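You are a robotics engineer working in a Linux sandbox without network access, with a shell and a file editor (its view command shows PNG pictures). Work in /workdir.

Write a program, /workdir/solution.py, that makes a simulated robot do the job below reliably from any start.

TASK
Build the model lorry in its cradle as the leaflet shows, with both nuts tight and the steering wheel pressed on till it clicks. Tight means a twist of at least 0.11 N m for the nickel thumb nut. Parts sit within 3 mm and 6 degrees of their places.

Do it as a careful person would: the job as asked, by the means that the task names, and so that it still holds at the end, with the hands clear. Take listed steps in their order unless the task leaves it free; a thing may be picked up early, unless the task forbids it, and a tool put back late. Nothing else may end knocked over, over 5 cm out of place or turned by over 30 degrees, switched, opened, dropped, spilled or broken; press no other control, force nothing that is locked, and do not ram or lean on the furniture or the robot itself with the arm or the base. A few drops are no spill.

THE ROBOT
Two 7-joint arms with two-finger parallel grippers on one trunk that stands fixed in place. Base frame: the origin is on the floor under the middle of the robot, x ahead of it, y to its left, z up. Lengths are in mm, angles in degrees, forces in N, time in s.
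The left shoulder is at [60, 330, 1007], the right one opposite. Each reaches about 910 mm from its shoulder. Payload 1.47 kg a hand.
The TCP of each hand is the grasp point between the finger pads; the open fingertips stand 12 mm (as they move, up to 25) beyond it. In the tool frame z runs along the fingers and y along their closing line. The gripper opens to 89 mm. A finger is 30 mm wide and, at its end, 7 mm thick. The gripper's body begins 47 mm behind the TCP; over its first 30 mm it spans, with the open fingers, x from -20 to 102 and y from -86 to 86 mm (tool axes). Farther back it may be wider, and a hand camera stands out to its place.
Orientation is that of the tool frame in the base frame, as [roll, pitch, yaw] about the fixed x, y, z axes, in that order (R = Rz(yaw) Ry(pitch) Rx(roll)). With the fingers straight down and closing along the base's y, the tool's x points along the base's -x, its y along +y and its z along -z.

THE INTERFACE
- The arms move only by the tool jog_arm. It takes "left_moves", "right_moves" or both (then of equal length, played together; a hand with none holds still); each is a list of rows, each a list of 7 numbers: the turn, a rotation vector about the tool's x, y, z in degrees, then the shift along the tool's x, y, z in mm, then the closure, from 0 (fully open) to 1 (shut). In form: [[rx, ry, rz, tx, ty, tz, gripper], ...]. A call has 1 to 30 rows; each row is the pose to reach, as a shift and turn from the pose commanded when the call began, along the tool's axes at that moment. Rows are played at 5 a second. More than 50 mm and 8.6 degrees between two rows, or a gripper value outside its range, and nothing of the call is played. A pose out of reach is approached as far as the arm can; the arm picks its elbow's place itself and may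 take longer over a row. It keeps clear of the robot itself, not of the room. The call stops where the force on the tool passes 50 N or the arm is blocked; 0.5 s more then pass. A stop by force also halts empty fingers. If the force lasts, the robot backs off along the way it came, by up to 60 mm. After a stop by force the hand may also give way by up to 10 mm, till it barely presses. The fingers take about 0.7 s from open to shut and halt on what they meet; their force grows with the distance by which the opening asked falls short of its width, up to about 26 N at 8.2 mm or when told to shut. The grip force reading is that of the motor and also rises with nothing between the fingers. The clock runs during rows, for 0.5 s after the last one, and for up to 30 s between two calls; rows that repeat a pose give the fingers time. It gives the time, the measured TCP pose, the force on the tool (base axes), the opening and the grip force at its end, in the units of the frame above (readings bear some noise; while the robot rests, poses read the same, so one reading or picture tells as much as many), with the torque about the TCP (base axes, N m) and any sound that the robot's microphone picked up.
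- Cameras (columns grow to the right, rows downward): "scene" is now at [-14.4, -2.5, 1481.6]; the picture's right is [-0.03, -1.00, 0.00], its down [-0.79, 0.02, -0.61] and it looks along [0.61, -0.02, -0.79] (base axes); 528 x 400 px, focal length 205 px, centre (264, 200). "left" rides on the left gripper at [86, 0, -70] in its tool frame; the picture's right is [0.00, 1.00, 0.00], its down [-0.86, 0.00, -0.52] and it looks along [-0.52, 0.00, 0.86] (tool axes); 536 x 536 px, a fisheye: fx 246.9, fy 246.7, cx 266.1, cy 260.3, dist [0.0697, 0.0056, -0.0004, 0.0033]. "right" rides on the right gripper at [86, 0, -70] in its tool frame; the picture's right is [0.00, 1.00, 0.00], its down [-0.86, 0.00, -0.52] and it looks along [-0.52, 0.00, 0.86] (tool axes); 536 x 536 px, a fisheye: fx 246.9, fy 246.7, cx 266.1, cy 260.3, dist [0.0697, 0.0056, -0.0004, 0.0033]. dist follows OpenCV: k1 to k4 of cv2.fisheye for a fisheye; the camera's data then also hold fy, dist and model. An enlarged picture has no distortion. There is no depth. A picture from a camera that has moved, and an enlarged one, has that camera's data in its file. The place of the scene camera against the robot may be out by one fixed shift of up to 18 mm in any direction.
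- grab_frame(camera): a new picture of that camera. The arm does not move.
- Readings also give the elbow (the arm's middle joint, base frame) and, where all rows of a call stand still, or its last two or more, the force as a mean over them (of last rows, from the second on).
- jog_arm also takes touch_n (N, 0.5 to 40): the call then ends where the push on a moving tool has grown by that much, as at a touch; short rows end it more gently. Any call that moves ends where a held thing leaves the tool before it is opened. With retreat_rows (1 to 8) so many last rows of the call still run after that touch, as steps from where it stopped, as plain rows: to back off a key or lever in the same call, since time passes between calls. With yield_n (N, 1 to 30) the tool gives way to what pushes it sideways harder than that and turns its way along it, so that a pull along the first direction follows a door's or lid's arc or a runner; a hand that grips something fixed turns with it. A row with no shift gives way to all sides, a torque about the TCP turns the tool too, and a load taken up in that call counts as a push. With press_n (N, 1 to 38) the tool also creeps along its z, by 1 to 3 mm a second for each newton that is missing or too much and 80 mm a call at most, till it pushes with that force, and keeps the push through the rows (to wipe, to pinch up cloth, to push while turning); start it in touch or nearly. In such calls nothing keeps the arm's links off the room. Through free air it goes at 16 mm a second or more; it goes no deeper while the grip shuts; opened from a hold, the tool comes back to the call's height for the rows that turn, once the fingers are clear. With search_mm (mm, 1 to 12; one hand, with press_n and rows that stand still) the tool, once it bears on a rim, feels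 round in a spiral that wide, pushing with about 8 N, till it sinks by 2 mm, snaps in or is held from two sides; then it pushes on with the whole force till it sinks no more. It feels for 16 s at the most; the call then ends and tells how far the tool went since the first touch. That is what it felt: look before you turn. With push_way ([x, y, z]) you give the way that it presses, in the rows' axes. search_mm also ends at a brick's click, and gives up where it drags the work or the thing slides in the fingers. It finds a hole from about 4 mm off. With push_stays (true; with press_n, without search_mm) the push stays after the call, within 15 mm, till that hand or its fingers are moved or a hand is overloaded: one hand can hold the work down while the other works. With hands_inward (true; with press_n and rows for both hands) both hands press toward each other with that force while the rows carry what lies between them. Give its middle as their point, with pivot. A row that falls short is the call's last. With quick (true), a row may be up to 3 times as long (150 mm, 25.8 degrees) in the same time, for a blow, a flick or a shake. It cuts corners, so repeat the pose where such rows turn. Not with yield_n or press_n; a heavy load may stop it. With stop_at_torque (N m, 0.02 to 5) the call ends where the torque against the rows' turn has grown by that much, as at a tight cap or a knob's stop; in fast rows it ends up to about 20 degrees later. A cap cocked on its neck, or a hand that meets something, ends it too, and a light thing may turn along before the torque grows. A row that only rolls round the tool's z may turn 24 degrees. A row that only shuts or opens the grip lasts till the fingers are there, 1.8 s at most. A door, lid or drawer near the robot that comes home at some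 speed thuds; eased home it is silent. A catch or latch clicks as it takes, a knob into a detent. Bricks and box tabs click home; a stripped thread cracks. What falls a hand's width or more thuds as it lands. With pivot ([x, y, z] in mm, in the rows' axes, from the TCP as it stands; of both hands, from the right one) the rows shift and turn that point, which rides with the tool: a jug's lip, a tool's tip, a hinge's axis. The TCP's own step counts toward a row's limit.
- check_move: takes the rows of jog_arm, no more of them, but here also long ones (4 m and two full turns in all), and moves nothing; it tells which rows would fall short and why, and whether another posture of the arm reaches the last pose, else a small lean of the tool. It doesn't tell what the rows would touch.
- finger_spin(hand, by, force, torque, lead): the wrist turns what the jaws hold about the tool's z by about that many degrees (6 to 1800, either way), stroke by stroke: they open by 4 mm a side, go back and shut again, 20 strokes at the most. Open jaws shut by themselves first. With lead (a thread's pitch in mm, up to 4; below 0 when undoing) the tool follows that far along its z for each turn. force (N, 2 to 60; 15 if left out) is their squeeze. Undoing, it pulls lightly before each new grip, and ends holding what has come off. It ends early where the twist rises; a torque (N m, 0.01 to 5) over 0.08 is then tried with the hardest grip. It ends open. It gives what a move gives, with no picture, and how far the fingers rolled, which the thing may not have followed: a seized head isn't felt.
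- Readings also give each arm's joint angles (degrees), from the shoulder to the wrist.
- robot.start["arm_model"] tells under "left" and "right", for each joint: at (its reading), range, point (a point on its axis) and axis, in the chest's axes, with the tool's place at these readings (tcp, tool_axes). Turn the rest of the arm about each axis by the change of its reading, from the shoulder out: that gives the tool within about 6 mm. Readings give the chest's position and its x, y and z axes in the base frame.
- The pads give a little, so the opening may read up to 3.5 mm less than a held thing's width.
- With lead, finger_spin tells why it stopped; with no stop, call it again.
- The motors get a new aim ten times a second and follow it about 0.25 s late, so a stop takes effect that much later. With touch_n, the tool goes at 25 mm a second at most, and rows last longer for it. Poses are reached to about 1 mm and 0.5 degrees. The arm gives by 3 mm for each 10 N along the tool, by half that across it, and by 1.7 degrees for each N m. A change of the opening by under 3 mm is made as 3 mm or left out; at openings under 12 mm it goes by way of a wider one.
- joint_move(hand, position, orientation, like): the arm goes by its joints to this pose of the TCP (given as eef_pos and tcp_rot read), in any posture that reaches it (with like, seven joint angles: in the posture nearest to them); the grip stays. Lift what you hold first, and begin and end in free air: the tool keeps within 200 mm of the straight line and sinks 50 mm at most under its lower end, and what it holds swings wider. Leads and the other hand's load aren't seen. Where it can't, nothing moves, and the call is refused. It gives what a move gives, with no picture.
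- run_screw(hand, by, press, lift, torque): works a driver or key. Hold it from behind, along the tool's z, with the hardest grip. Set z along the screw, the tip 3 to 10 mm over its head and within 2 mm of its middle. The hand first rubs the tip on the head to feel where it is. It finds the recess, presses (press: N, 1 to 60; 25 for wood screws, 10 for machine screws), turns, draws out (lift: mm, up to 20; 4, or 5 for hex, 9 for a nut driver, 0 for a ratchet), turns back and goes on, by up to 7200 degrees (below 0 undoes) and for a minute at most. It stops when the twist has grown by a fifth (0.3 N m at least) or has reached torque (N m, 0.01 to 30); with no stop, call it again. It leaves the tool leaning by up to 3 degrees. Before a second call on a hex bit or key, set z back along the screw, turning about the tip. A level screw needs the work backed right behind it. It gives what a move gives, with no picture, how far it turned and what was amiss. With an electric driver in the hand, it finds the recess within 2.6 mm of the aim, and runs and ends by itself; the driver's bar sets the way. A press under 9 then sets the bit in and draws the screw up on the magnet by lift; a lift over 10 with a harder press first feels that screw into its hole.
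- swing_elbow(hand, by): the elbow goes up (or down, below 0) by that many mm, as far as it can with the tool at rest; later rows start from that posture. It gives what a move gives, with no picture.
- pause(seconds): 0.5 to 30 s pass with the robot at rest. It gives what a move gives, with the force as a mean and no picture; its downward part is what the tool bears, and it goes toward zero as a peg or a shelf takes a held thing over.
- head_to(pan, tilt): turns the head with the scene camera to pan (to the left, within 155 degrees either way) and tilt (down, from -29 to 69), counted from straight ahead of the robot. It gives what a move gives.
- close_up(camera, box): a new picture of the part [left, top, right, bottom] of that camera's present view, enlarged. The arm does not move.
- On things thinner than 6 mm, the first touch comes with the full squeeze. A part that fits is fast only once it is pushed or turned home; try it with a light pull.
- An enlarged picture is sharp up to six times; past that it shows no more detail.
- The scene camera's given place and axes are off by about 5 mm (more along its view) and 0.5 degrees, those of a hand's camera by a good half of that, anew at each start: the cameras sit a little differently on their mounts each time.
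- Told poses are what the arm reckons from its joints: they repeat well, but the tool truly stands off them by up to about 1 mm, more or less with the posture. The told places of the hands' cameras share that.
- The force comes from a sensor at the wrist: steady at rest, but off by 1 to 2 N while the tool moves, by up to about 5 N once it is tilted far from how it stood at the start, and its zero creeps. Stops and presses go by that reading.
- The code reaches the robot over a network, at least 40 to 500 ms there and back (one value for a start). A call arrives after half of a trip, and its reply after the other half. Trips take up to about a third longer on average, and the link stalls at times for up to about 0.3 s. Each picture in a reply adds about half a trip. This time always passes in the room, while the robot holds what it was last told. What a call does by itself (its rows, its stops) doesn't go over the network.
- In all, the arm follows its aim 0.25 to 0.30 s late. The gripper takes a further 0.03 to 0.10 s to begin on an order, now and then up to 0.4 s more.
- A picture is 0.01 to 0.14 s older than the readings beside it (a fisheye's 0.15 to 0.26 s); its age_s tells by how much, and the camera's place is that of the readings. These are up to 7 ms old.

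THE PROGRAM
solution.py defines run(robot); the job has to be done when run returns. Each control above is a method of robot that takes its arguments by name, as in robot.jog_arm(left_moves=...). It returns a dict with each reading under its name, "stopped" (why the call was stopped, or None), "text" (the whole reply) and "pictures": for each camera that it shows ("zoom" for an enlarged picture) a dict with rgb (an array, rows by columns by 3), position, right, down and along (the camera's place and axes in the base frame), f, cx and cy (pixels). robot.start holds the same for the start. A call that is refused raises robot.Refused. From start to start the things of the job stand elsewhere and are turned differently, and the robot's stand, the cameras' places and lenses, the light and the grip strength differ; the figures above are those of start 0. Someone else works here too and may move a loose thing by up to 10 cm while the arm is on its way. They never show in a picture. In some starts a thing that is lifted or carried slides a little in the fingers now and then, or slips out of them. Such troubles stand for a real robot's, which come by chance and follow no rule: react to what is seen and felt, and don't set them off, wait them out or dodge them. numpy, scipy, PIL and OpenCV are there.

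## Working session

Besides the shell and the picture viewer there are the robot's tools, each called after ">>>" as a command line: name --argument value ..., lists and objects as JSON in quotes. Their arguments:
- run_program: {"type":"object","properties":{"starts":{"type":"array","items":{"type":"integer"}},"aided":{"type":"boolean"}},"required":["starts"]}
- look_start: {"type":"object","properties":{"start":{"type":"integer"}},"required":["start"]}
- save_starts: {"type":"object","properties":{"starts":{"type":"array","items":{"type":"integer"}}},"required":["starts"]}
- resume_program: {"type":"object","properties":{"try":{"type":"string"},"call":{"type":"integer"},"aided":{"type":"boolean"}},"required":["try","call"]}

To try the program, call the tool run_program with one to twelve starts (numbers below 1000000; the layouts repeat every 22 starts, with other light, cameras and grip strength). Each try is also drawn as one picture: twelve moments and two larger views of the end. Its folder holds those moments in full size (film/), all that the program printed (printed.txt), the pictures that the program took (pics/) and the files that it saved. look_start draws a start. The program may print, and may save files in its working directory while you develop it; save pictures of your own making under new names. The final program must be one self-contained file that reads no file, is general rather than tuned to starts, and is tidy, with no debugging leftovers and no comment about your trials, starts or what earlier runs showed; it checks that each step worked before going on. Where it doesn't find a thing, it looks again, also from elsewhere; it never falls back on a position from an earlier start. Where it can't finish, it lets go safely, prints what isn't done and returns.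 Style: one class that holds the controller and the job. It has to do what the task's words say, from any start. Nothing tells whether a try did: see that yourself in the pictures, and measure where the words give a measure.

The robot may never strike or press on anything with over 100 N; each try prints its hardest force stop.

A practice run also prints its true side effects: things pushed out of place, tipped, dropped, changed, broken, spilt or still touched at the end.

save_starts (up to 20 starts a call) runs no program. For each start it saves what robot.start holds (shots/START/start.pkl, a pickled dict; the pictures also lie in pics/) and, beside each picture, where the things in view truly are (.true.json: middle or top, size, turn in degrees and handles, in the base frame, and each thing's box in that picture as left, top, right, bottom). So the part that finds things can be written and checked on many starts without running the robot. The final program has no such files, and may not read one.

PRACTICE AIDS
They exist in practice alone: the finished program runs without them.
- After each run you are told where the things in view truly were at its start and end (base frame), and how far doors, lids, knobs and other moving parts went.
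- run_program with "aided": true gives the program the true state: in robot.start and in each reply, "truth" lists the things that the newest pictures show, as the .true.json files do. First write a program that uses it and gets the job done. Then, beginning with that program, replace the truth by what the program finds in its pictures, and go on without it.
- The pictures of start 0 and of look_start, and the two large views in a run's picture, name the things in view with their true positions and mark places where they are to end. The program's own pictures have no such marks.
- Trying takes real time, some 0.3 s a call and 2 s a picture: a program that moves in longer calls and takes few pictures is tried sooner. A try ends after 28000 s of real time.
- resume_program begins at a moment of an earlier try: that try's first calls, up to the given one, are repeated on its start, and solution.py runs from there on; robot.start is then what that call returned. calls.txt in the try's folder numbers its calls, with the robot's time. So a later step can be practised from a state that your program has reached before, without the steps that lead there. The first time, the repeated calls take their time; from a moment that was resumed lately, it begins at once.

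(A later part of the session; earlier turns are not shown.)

```bash
cd /workdir; ls -la . src dev runs | head -120
```

```text
.:
total 1812
drwxr-xr-x  8 agent agent    4096 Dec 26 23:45 .
drwxr-xr-x 22 root  root     4096 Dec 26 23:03 ..
drwxr-xr-x  3 agent agent    4096 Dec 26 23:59 dev
-rw-r--r--  1 agent agent  218768 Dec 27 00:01 m1.png
-rw-r--r--  1 agent agent 1590271 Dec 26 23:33 m2.png
drwxr-xr-x  2 agent agent    4096 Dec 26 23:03 pics
drwxr-xr-x 19 agent agent    4096 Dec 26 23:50 runs
drwxr-xr-x 24 agent agent    4096 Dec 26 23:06 shots
-rw-r--r--  1 agent agent      97 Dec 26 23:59 solution.py
drwxr-xr-x  2 agent agent    4096 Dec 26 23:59 src
drwxr-xr-x  3 agent agent    4096 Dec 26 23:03 start0

dev:
total 94236
drwxr-xr-x 3 agent agent     4096 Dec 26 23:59 .
drwxr-xr-x 8 agent agent     4096 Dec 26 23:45 ..
drwxr-xr-x 2 agent agent     4096 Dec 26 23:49 __pycache__
-rw-r--r-- 1 agent agent     3031 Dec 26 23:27 cal0.py
-rw-r--r-- 1 agent agent     2088 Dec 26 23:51 col0.py
-rw-r--r-- 1 agent agent     3686 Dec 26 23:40 cradles.pkl
-rw-r--r-- 1 agent agent     1038 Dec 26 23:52 det0.py
-rw-r--r-- 1 agent agent     3885 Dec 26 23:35 dims.py
-rw-r--r-- 1 agent agent     2013 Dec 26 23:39 find0.py
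-rw-r--r-- 1 agent agent    13499 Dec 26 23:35 geo.py
-rw-r--r-- 1 agent agent     2528 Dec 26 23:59 harness.py
-rw-r--r-- 1 agent agent     2878 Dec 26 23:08 lib0.py
-rw-r--r-- 1 agent agent     2877 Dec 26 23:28 lib1.py
-rw-r--r-- 1 agent agent     4580 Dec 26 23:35 mdl.py
-rw-r--r-- 1 agent agent     1296 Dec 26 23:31 meas.py
-rw-r--r-- 1 agent agent     1256 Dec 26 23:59 obs0.py
-rw-r--r-- 1 agent agent     1229 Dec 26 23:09 ortho0.py
-rw-r--r-- 1 agent agent     1239 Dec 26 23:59 plan0.py
-rw-r--r-- 1 agent agent      937 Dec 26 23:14 show.py
-rw-r--r-- 1 agent agent     1034 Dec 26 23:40 stat0.py
-rw-r--r-- 1 agent agent 10348606 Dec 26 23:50 survey12.pkl
-rw-r--r-- 1 agent agent 10348606 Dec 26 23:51 survey15.pkl
-rw-r--r-- 1 agent agent 10348606 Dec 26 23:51 survey17.pkl
-rw-r--r-- 1 agent agent 10348601 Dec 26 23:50 survey2.pkl
-rw-r--r-- 1 agent agent 10348606 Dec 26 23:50 survey20.pkl
-rw-r--r-- 1 agent agent 10348601 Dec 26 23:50 survey5.pkl
-rw-r--r-- 1 agent agent 10348606 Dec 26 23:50 survey6.pkl
-rw-r--r-- 1 agent agent 10348606 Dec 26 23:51 survey7.pkl
-rw-r--r-- 1 agent agent 10348601 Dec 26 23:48 survey9.pkl
-rw-r--r-- 1 agent agent   373753 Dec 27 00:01 world12.pkl
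-rw-r--r-- 1 agent agent   396817 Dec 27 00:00 world15.pkl
-rw-r--r-- 1 agent agent   369169 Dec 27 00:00 world17.pkl
-rw-r--r-- 1 agent agent   436993 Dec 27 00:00 world2.pkl
-rw-r--r-- 1 agent agent   452425 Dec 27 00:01 world20.pkl
-rw-r--r-- 1 agent agent   396049 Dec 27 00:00 world5.pkl
-rw-r--r-- 1 agent agent   395521 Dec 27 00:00 world6.pkl
-rw-r--r-- 1 agent agent   409057 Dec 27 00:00 world7.pkl

runs:
total 76
drwxr-xr-x 19 agent agent 4096 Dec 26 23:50 .
drwxr-xr-x  8 agent agent 4096 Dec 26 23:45 ..
drwxr-xr-x  4 agent agent 4096 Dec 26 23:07 003_start8
drwxr-xr-x  4 agent agent 4096 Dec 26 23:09 004_start8
drwxr-xr-x  4 agent agent 4096 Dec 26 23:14 005_start8
drwxr-xr-x  4 agent agent 4096 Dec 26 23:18 006_start8
drwxr-xr-x  4 agent agent 4096 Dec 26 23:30 007_start8
drwxr-xr-x  4 agent agent 4096 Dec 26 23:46 008_start5
drwxr-xr-x  4 agent agent 4096 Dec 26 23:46 008_start7
drwxr-xr-x  4 agent agent 4096 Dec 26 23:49 009_start7
drwxr-xr-x  4 agent agent 4096 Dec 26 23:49 009_start9
drwxr-xr-x  4 agent agent 4096 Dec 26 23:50 010_start12
drwxr-xr-x  4 agent agent 4096 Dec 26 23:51 010_start15
drwxr-xr-x  4 agent agent 4096 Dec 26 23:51 010_start17
drwxr-xr-x  4 agent agent 4096 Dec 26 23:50 010_start2
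drwxr-xr-x  4 agent agent 4096 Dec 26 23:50 010_start20
drwxr-xr-x  4 agent agent 4096 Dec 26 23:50 010_start5
drwxr-xr-x  4 agent agent 4096 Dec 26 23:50 010_start6
drwxr-xr-x  4 agent agent 4096 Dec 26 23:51 010_start7

src:
total 84
drwxr-xr-x 2 agent agent  4096 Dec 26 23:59 .
drwxr-xr-x 8 agent agent  4096 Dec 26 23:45 ..
-rw-r--r-- 1 agent agent 14809 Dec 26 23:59 1_geo.py
-rw-r--r-- 1 agent agent  8367 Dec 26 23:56 2_parts.py
-rw-r--r-- 1 agent agent  8761 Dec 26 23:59 3_see.py
-rw-r--r-- 1 agent agent  6824 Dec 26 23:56 4_plan.py
-rw-r--r-- 1 agent agent  8030 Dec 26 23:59 5_class.py
-rw-r--r-- 1 agent agent  7035 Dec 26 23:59 6_survey.py
-rw-r--r-- 1 agent agent 11280 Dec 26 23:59 7_job.py
```

```bash
cd /workdir; wc -l src/*; cat src/1_geo.py src/2_parts.py
```

```text
  317 src/1_geo.py
  162 src/2_parts.py
  155 src/3_see.py
  139 src/4_plan.py
  154 src/5_class.py
  121 src/6_survey.py
  184 src/7_job.py
 1232 total
import itertools
from types import SimpleNamespace

import cv2
import numpy as np
from scipy.optimize import least_squares
from scipy.spatial import ConvexHull
from scipy.spatial.transform import Rotation

AHEAD, LEFT, UP = np.eye(3)


# ---------------------------------------------------------------- poses and cameras

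def wrap(angle, period=360.0):
    return (angle + period / 2) % period - period / 2


def pose(position=(0, 0, 0), turn=(0, 0, 0)):
    """A 4x4 pose from a position and a rotation vector in degrees."""
    T = np.eye(4)
    T[:3, :3] = Rotation.from_rotvec(turn, degrees=True).as_matrix()
    T[:3, 3] = position
    return T


def flat(x=0.0, y=0.0, z=0.0, yaw=0.0):
    return pose((x, y, z), (0, 0, yaw))


def inverse(T):
    return np.linalg.inv(T)


def moved(T, points):
    return np.asarray(points, float) @ T[:3, :3].T + T[:3, 3]


def yaw_of(T):
    return np.degrees(np.arctan2(T[1, 0], T[0, 0]))


def turn_of(T):
    return Rotation.from_matrix(T[:3, :3]).as_rotvec(degrees=True)


def nudged(T, step):
    """T shifted by step[:3] and turned about its own origin by step[3:], in its parent's axes."""
    out = pose(turn=step[3:6]) @ T
    out[:3, 3] = T[:3, 3] + step[:3]
    return out


def project(view, points):
    """Pixels of points in a view (a picture with the 4x4 pose of its camera)."""
    x, y, z = moved(inverse(view.pose), points).T
    if view.dist is None:
        scale = 1 / np.maximum(z, 1e-3)
    else:
        radius = np.hypot(x, y) + 1e-9
        angle = np.arctan2(radius, z)
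        scale = angle * np.polyval([*view.dist[::-1], 1], angle ** 2) / radius
    return np.stack([view.cx + view.fx * scale * x, view.cy + view.fy * scale * y], -1)


def on_level(view, pixels, z):
    """Where the rays through pixels of an undistorted view meet the level z."""
    u, v = np.atleast_2d(pixels).T
    rays = np.stack([(u - view.cx) / view.fx, (v - view.cy) / view.fy, np.ones_like(u)], -1) @ view.pose[:3, :3].T
    return view.pose[:3, 3] + rays * ((z - view.pose[2, 3]) / rays[:, 2])[:, None]


def seen_from(view, frame):
    """The same view with its camera given in another frame."""
    screens = [(shape, inverse(frame) @ T) for shape, T in view.screens]
    return SimpleNamespace(**{**vars(view), "pose": inverse(frame) @ view.pose, "screens": screens})


# ---------------------------------------------------------------- shapes

def box(x0, x1, y0, y1, z0, z1):
    return np.array(list(itertools.product((x0, x1), (y0, y1), (z0, z1))), float)


def circle(x, y, z, radius, sides=24):
    angle = np.arange(sides) * 2 * np.pi / sides
    return np.stack([x + radius * np.cos(angle), y + radius * np.sin(angle), np.full(sides, float(z))], -1)


def oblong(x0, x1, y0, y1, z, corner=0.0):
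    """A level rectangle, its corners cut off by the given length."""
    if not corner:
        return np.array([(x0, y0, z), (x1, y0, z), (x1, y1, z), (x0, y1, z)], float)
    c = corner
    outline = [(x0 + c, y0), (x1 - c, y0), (x1, y0 + c), (x1, y1 - c), (x1 - c, y1), (x0 + c, y1), (x0, y1 - c), (x0, y0 + c)]
    return np.array([(x, y, z) for x, y in outline], float)


def turned(x, y, *rings):
    """A round, upright solid through rings of (height, radius)."""
    return np.vstack([circle(x, y, z, radius) for z, radius in rings])


def axes(points, order):
    """Points that were drawn in the axes `order` (for instance 'xzy'), put into x, y, z."""
    return points[:, [order.index(name) for name in "xyz"]]


def mirrored(solids, *names):
    for name in names:
        solids = solids + [s * [-1 if axis == name else 1 for axis in "xyz"] for s in solids]
    return solids


def planes_of(solid):
    equations = ConvexHull(solid).equations
    return equations[np.unique(equations.round(4), axis=0, return_index=True)[1]]


def skin_of(solid, faces, spacing=3.5):
    """Points of a lattice that lie just inside the surface of a convex solid."""
    ticks = [np.linspace(low, high, int((high - low) / spacing) + 2) for low, high in zip(solid.min(0), solid.max(0))]
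    points = np.stack(np.meshgrid(*ticks), -1).reshape(-1, 3)
    height = (points @ faces[:, :3].T + faces[:, 3]).max(1)
    return points[(height < 0.05) & (height > -2)]


def make_shape(solids, marks=(), holes=(), spacing=1.0):
    """Sample the edges of convex solids, and of marks and holes given as (outline, face normal)."""
    lines, first = [], 0
    for solid in solids:
        hull = ConvexHull(solid)
        for face, neighbours in enumerate(hull.neighbors):
            for corner, other in enumerate(neighbours):
                a, b = hull.equations[face, :3], hull.equations[other, :3]
                if other > face and a @ b < 0.9999:
                    lines.append((*(np.delete(hull.simplices[face], corner) + first), a, b, 0.6 * (a @ b < 0.9)))
        first += len(solid)
    for number, (outline, normal) in enumerate([*marks, *holes]):
        for i in range(len(outline)):
            j = (i + 1) % len(outline)
            inward = outline.mean(0) - (outline[i] + outline[j]) / 2
            if number < len(marks):
                lines.append((first + i, first + j, normal, normal, 1.0))
            else:
                lines.append((first + i, first + j, normal, inward / np.linalg.norm(inward), 0.3))
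        first += len(outline)
    corners = np.vstack([*solids, *(outline for outline, _ in [*marks, *holes])])
    i, j, side_a, side_b, crease = (np.array(column) for column in zip(*lines))
    length = np.linalg.norm(corners[j] - corners[i], axis=1)
    count = np.ceil(length / spacing).astype(int)
    line = np.repeat(np.arange(len(lines)), count)
    share = np.concatenate([(np.arange(n) + 0.5) / n for n in count])[:, None]
    points = corners[i[line]] * (1 - share) + corners[j[line]] * share
    planes = [planes_of(solid) for solid in solids]
    keep = np.ones(len(points), bool)
    for near, far in ((side_a, side_b), (side_b, side_a)):
        across = near[line] - far[line] * (near[line] * far[line]).sum(1, keepdims=True)
        beyond = points + 0.2 * across / (np.linalg.norm(across, axis=1, keepdims=True) + 1e-9) - 0.05 * far[line]
        for faces in planes:
            keep &= ~((beyond @ faces[:, :3].T + faces[:, 3] < 0).all(1) & (i[line] < sum(map(len, solids))))
    line = line[keep]
    return SimpleNamespace(
        solids=solids, planes=planes, corners=np.vstack(solids), points=points[keep],
        along=(corners[j] - corners[i])[line] / length[line, None], side_a=side_a[line], side_b=side_b[line],
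        crease=crease[line], span=(length / count / spacing)[line],
        cloud=np.vstack([points[keep], *map(skin_of, solids, planes)]))


def merged(members):
    """One shape from several, given as (shape, pose)."""
    solids = [moved(T, solid) for shape, T in members for solid in shape.solids]
    whole = SimpleNamespace(solids=solids, corners=np.vstack(solids),
                            planes=[faces @ inverse(T) for shape, T in members for faces in shape.planes],
                            points=np.vstack([moved(T, shape.points) for shape, T in members]))
    for name in ("along", "side_a", "side_b"):
        setattr(whole, name, np.vstack([getattr(shape, name) @ T[:3, :3].T for shape, T in members]))
    for name in ("crease", "span"):
        setattr(whole, name, np.concatenate([getattr(shape, name) for shape, _ in members]))
    return whole


def hidden(points, eye, screens):
    """Which points are hidden from the eye by the screens, given as (shape, pose)."""
    out = np.zeros(len(points), bool)
    for shape, T in screens:
        local, origin = moved(inverse(T), points), moved(inverse(T), eye)
        rays = origin - local
        rays /= np.linalg.norm(rays, axis=1, keepdims=True)
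        for solid, faces in zip(shape.solids, shape.planes):
            middle = solid.mean(0)
            near = np.flatnonzero(~out & (np.linalg.norm(np.cross(middle - local, rays), axis=1)
                                          < np.linalg.norm(solid - middle, axis=1).max()))
            height = local[near] @ faces[:, :3].T + faces[:, 3] + 0.05
            slope = rays[near] @ faces[:, :3].T
            reach = -height / np.where(np.abs(slope) < 1e-9, 1e-9, slope)
            enter = np.where(slope <= -1e-9, reach, 0).max(1, initial=0.3)
            out[near] = enter < np.where(slope > -1e-9, reach, 1e9).min(1, initial=1e9)
    return out


# ---------------------------------------------------------------- fitting shapes to pictures

def visible_edges(shape, T, view, screens=(), most=900):
    """The edge samples of a shape that a view shows: points, pixels, normals (pixels per mm), weights."""
    eye = view.pose[:3, 3]
    towards = moved(inverse(T), eye) - shape.points
    front_a, front_b = (shape.side_a * towards).sum(1) > 0, (shape.side_b * towards).sum(1) > 0
    weight = np.where(front_a != front_b, 1.0, front_a * shape.crease) * shape.span
    index = np.flatnonzero(weight > 0)
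    points = moved(T, shape.points[index])
    pixels = project(view, points)
    inside = ((pixels > 3) & (pixels < np.array(view.rgb.shape[1::-1]) - 4)).all(1)
    index, points, pixels = index[inside], points[inside], pixels[inside]
    keep = np.flatnonzero(~hidden(points, eye, [(shape, T), *screens, *view.screens]))
    keep = keep[np.linspace(0, len(keep) - 1, min(len(keep), most)).astype(int)]
    index, points, pixels = index[keep], points[keep], pixels[keep]
    across = np.cross(shape.along[index] @ T[:3, :3].T, points - eye)
    length = np.linalg.norm(across, axis=1) + 1e-9
    across /= length[:, None]
    tangent = project(view, points + 0.01 * shape.along[index] @ T[:3, :3].T) - pixels
    tangent /= np.linalg.norm(tangent, axis=1, keepdims=True) + 1e-12
    normal = tangent[:, ::-1] * [1, -1]
    normal *= ((project(view, points + 0.01 * across) - pixels) * normal).sum(1, keepdims=True) * 100
    weight = weight[index] * length / np.linalg.norm(points - eye, axis=1)
    return SimpleNamespace(points=points, pixels=pixels, across=across, normal=normal, weight=weight, index=index)


def edge_strength(view, edges, offsets):
    """Colour contrast (0 to 1) across each edge sample at the given offsets in mm."""
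    if not len(edges.points):
        return np.zeros((0, len(offsets)), np.float32)
    pitch = (offsets[1] - offsets[0]) * np.median(np.linalg.norm(edges.normal, axis=1))
    blur = max(0.8, 0.7 * pitch)
    image = cv2.GaussianBlur(view.rgb.astype(np.float32), (0, 0), blur)
    unit = edges.normal / (np.linalg.norm(edges.normal, axis=1, keepdims=True) + 1e-9)
    spots = edges.pixels[:, None] + offsets[:, None] * edges.normal[:, None]

    def sample(shift):
        maps = [(spots + (shift * unit + side * unit[:, ::-1] * [1, -1])[:, None]).astype(np.float32)
                for side in (-2 * blur, 0, 2 * blur)]
        return sum(cv2.remap(image, m, None, cv2.INTER_LINEAR, borderMode=cv2.BORDER_REPLICATE) for m in maps) / 3

    ahead, behind = sample(blur), sample(-blur)
    step, level = ahead - behind, (ahead + behind) / 2 + 12
    brightness = level.mean(2, keepdims=True)
    shade = step.mean(2, keepdims=True) / brightness
    tint = (step - shade * level) / brightness
    contrast = shade[..., 0] ** 2 + 3 * (tint ** 2).sum(2)
    return np.sqrt(contrast)


def edge_rows(shape, T, views, screens, offsets, most=900):
    """Contrast profiles of all visible samples, their weights and how they move with the pose."""
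    found = [visible_edges(shape, T, view, screens, most) for view in views]
    contrast = np.vstack([edge_strength(view, edges, offsets) for view, edges in zip(views, found)])
    across = np.vstack([edges.across for edges in found])
    lever = np.vstack([edges.points for edges in found]) - T[:3, 3]
    slopes = np.hstack([across, np.radians(np.cross(lever, across))])
    return contrast, np.concatenate([edges.weight for edges in found]), slopes, found


def saturated(contrast):
    return contrast ** 2 / (contrast ** 2 + 0.1 ** 2)


def search(shape, T, views, reach, screens=(), pitch=0.5):
    """The best pose on a grid round T; reach gives the half range of each of the six freedoms."""
    radius = np.linalg.norm(shape.corners - shape.corners.mean(0), axis=1).max()
    unit = np.repeat([1.0, np.radians(radius)], 3)
    counts = np.round(np.asarray(reach) * unit / pitch).astype(int)
    grid = np.array(list(itertools.product(*(range(-n, n + 1) for n in counts)))) * pitch / unit
    half = int(np.linalg.norm(counts[:3]) + counts[3:].sum()) + 3
    contrast, weight, slopes, _ = edge_rows(shape, T, views, screens, np.arange(-half, half + 1) * pitch, 400)
    if len(weight) < 8:
        return T, 0.0
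    gain = saturated(contrast)
    gain = (gain - 0.7 * cv2.blur(gain, (7, 1))) * weight[:, None] / weight.sum()
    rows = (np.arange(len(weight)) * gain.shape[1])[:, None]
    scores = np.concatenate([
        gain.ravel()[rows + np.clip(np.rint(slopes @ part.T / pitch).astype(int) + half, 0, 2 * half)].sum(0)
        for part in np.array_split(grid, len(grid) // 2000 + 1)])
    return nudged(T, grid[scores.argmax()]), scores.max()


def peaks_of(contrast, offsets):
    """Sub-sample places of the profiles' maxima and their worth (0 where there is no maximum)."""
    left, middle, right = contrast[:, :-2], contrast[:, 1:-1], contrast[:, 2:]
    top = (middle > left) & (middle >= right)
    shift = np.where(top, (left - right) / np.minimum(2 * (left - 2 * middle + right), -1e-9), 0)
    return offsets[1:-1] + shift * (offsets[1] - offsets[0]), top * saturated(middle)


def nearest_peaks(places, worth, expected, width):
    merit = worth * np.exp(-0.5 * ((places - expected[:, None]) / width) ** 2)
    best = merit.argmax(1)
    rows = np.arange(len(best))
    return places[rows, best], merit[rows, best]


def refine(shape, T, views, freedom, screens=(), grain=0.12):
    """Settle T on the picture's edges; freedom is how far each of the six may be off. Gives pose and score."""
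    freedom, offsets = np.asarray(freedom, float), np.arange(-16, 17) * grain
    total, score = np.zeros(6), 0.0
    for widths in ((6, 5, 4, 3), (3, 2.5, 2, 2, 2)):
        contrast, weight, slopes, _ = edge_rows(shape, T, views, screens, offsets)
        if len(weight) < 8:
            return T, 0.0
        places, worth = peaks_of(contrast, offsets)
        step = np.zeros(6)
        for width in np.repeat(widths, 2):
            target, merit = nearest_peaks(places, worth, slopes @ step, width * grain)
            trust = weight * merit / (6 * grain) ** 2
            stiff = 1 / (freedom + 1e-6) ** 2
            step = np.linalg.solve(slopes.T * trust @ slopes + np.diag(stiff), slopes.T @ (trust * target) - stiff * total)
        T, total, score = nudged(T, step), total + step, np.average(merit, weights=weight)
    return T, score


# ---------------------------------------------------------------- the kit
# Each thing has its origin in the middle of its underside; x points to the lorry's front.

AXLES = (68, -26, -69)
STUDS = (-22, -74)
PITCH = 12.7


def pin(x, y, z, height, radius=2.0):
    return turned(x, y, (z, radius), (z + height - 2.2, radius), (z + height, radius - 1))


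def side_holes(places, half_width):
    return [(axes(circle(x, z, side * half_width, 2, 12), "xzy"), side * LEFT) for x, z in places for side in (-1, 1)]


def gabled(length, width, eaves, ridge_width, ridge):
    return [np.vstack([box(-length, length, -width, width, 0, eaves),
                       oblong(-length, length, -ridge_width, ridge_width, ridge)])]


def cradle_shape():
    base = np.vstack([oblong(-108, 108, -52, 52, 0, 2.5), oblong(-108, 108, -52, 52, 7.5, 2.5),
                      oblong(-105.6, 105.6, -49.6, 49.6, 10, 1.6)])
    chocks = mirrored([np.vstack([oblong(11, 20, 25, 44, 10), oblong(15, 20, 25, 44, 16)])], "x", "y")
    solids = [base, *mirrored([box(108, 123, -9, 9, 0, 4)], "x"), *(s + x * AHEAD for s in chocks for x in AXLES)]
    return make_shape(solids, marks=[(oblong(0, 44, 37, 49, 10), UP)], spacing=1.5)


def holder_shape():
    blocks = [box(-16, 16, y - 4.6, y + 4.6, 4, 11.7) for y in (-54, -18, 18, 54)]
    return make_shape([box(-54.2, 54.2, -71.8, 71.8, 0, 4), *blocks], spacing=1.5)


def wheel_set_shape():
    wheel = [turned(0, 0, (27.4, 15.5), (28.4, 19), (36.2, 19), (37.2, 15.5)), turned(0, 0, (23.2, 4), (27.4, 4))]
    solids = [*mirrored(wheel, "z"), turned(0, 0, (-23.2, 2), (23.2, 2))]
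    return make_shape([axes(solid, "xzy") + 19 * UP for solid in solids])


def chassis_shape():
    solids = [box(-101, 101, -22, 22, 9, 23), turned(38, 0, (23, 3.5), (45, 3.5)), pin(38, 0, 45, 9),
              *(pin(x, 0, 23, 19, 2.5) for x in STUDS), pin(60, 0, 23, 9), pin(80, 0, 23, 9),
              *mirrored([pin(19, 9, 23, 9), pin(95, 10, 23, 9)], "y")]
    holes = [(circle(PITCH * i, PITCH * j, 23, 2, 12), UP)
             for i in range(-7, 8) for j in (-1, 0, 1) if j or i not in (-6, -2, 3, 5, 6)]
    return make_shape(solids, holes=holes + side_holes([(PITCH * i, 15.3) for i in range(-7, 8)], 22))


def bed_shape():
    post = [box(47.7, 55, 21.7, 29, 10, 26)]
    for inset in (0, 5):
        post += [box(43.1, 47.7, 28.5 - inset, 28.8 - inset, 10, 26), box(54.5 - inset, 54.8 - inset, 17.1, 21.7, 10, 26)]
    holes = [(circle(PITCH * i, PITCH * j, 10, 2, 12), UP) for i in range(-3, 4) for j in (-1, 1)]
    holes += [(circle(x, 0, 10, 2.7, 12), UP) for x in (-26, 26)]
    return make_shape([box(-55, 55, -29, 29, 8.5, 10), *mirrored(post, "x", "y")], holes=holes)


def nut_shape():
    holes = [(circle(0, 0, 10, 2.7, 16), UP), (circle(0, 0, 0, 2.7, 16), -UP)]
    return make_shape([turned(0, 0, (0, 9.7), (10, 9.7))], holes=holes, spacing=0.5)


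def board_shape(length, columns):
    plate = axes(np.vstack([oblong(-length, length, 0, 28, y, 1) for y in (-0.9, 0.9)]), "xzy")
    places = [(PITCH * i, 14 + PITCH * j) for i in range(-columns, columns + 1) for j in (-0.5, 0.5)]
    return make_shape([plate], holes=side_holes(places, 0.9), spacing=0.7)


def seat_shape():
    cushion = np.vstack([oblong(-6, 6, -16, 16, z, 2) for z in (0, 12.7)])
    back = np.vstack([oblong(-6, -2, -16, 16, 12.7, 1), oblong(-6, -2, -16, 16, 26, 1), oblong(-5, -3, -15, 15, 27)])
    holes = [(circle(0, y, z, 2.3, 16), normal) for y in (-9, 9) for z, normal in ((12.7, UP), (0, -UP))]
    return make_shape([cushion, back], holes=holes, spacing=0.6)


def bonnet_shape():
    slits = [(axes(oblong(x - 0.63, x + 0.63, 7.8, 19.9, 16 * side), "xzy"), side * LEFT)
             for x in range(-12, 13, 4) for side in (-1, 1)]
    return make_shape(gabled(19, 16, 23.7, 8, 31), marks=slits, spacing=0.8)


def radiator_shape():
    slits = [(axes(oblong(y - 0.83, y + 0.83, 3.9, 25.9, 5 * side), "yzx"), side * AHEAD)
             for y in np.arange(-13.5, 14, 3) for side in (-1, 1)]
    return make_shape([*gabled(5, 18, 27.9, 9, 35), turned(0, 0, (35, 2.6), (38.2, 2.6))], marks=slits, spacing=0.8)


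def steering_wheel_shape():
    solids = [turned(0, 0, (6.7, 9.5), (8.1, 9.5), (9, 8.75)), turned(0, 0, (0, 4.2), (6.7, 4.2))]
    return make_shape(solids, holes=[(circle(0, 0, 9, 7.4), UP), (circle(0, 0, 9, 2.5, 16), UP)], spacing=0.5)


def cab_shape():
    side = [box(-20, 20, 22.7, 24, 0, 32.2), box(-20, 20, 22.7, 24, 53, 58), *mirrored([box(15, 20, 22.7, 24, 32.2, 53)], "x")]
    end = [box(18.7, 20, -22.7, 22.7, 6, 39), box(18.7, 20, -22.7, 22.7, 53, 58), *mirrored([box(18.7, 20, 18, 22.7, 39, 53)], "y")]
    return make_shape(mirrored(side, "y") + mirrored(end, "x"), holes=side_holes([(PITCH * i, 16.3) for i in (-1, 0, 1)], 24))


def roof_shape():
    lid = np.vstack([oblong(-22, 22, -26, 26, 8, 2.1), oblong(-22, 22, -26, 26, 12.15, 2.1), oblong(-20.2, 20.2, -24.2, 24.2, 14, 0.8)])
    return make_shape([lid, box(-18.6, 18.6, -22.6, 22.6, 2, 8)], spacing=0.8)


def turns(axis, angles, height=0.0):
    """Poses that turn a thing about an axis through the point at that height over its origin."""
    return np.array([flat(z=height) @ pose(turn=angle * axis) @ flat(z=-height) for angle in angles])


def combined(first, second):
    return (first[:, None] @ second).reshape(-1, 4, 4)


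def make_kind(name, shape, colour, count=1, alike=(0,), widths=()):
    """alike: the turns about z that leave it as it was; widths: (yaw of the closing line, width) of its holds."""
    return SimpleNamespace(name=name, shape=shape, colour=colour, count=count, alike=turns(UP, alike),
                           period=360 / len(alike), widths=widths, holds=None,
                           middle=np.array([0, 0, np.mean([shape.solids[0][:, 2].min(), shape.solids[0][:, 2].max()])]))


HALF_TURN, ANY_TURN = (0, 180), range(0, 360, 15)
CRADLE = make_kind("cradle", cradle_shape(), "wood")
HOLDER = make_kind("board holder", holder_shape(), "wood", alike=HALF_TURN)
WHEEL_SET = make_kind("wheel set", wheel_set_shape(), "black", 3, HALF_TURN, [(0, 4)])
CHASSIS = make_kind("chassis", chassis_shape(), "purple", widths=[(90, 44)])
BED = make_kind("load bed", bed_shape(), "cream", 1, HALF_TURN, [(90, 58)])
NUT = make_kind("nut", nut_shape(), "nickel", 2, ANY_TURN, [(90, 19.4)])
END_BOARD = make_kind("end board", board_shape(20.7, 1), "purple", 2, HALF_TURN, [(90, 1.8), (0, 41.4)])
SIDE_BOARD = make_kind("side board", board_shape(46.6, 3), "purple", 2, HALF_TURN, [(90, 1.8)])
SEAT = make_kind("seat", seat_shape(), "red", widths=[(90, 32), (0, 12)])
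BONNET = make_kind("bonnet", bonnet_shape(), "teal", 1, HALF_TURN, [(90, 32), (0, 38)])
RADIATOR = make_kind("radiator", radiator_shape(), "brass", 1, HALF_TURN, [(90, 36), (0, 10)])
STEERING_WHEEL = make_kind("steering wheel", steering_wheel_shape(), "black", 1, ANY_TURN, [(90, 19)])
CAB = make_kind("cab", cab_shape(), "cream", 1, HALF_TURN, [(90, 48), (0, 40)])
ROOF = make_kind("roof", roof_shape(), "teal", 1, HALF_TURN, [(90, 52), (0, 44)])
WHEEL_SET.alike = combined(WHEEL_SET.alike, turns(LEFT, (0, -15, 15, -30, 30), 19))
LOOSE = (HOLDER, WHEEL_SET, CHASSIS, BED, NUT, SEAT, BONNET, RADIATOR, STEERING_WHEEL, CAB, ROOF)
BOARDS_IN_HOLDER = ((SIDE_BOARD, -54), (SIDE_BOARD, -18), (END_BOARD, 18), (END_BOARD, 54))


def make_step(kind, guides, seats, entry):
    """seats: its places in the frame of the first guide; entry: how far above them it starts to engage."""
    return SimpleNamespace(kind=kind, guides=guides, seats=seats, entry=entry)


FRONT = (CHASSIS, BED, SEAT, BONNET, RADIATOR, STEERING_WHEEL)
LEAFLET = (
    make_step(WHEEL_SET, (CRADLE,), [flat(x, 0, 10) for x in AXLES], 7),
    make_step(CHASSIS, (CRADLE, WHEEL_SET), [flat(0, 0, 22)], 10),
    make_step(BED, FRONT, [flat(-48, 0, 23)], 19),
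    make_step(NUT, (BED,), [flat(x, 0, 10) for x in (-26, 26)], 9),
    make_step(END_BOARD, (BED,), [flat(x, 0, 10, 90) for x in (-52.15, 52.15)], 16),
    make_step(SIDE_BOARD, (BED,), [flat(0, y, 10) for y in (-26.2, 26.2)], 16),
    make_step(SEAT, FRONT, [flat(19, 0, 23)], 9),
    make_step(BONNET, FRONT, [flat(70, 0, 23)], 9),
    make_step(RADIATOR, FRONT, [flat(95, 0, 23)], 31),
    make_step(STEERING_WHEEL, FRONT, [flat(38, 0, 45)], 9),
    make_step(CAB, FRONT, [flat(29.9, 0, 17)], 31),
    make_step(ROOF, (CAB,), [flat(0, 0, 50)], 8),
)
```

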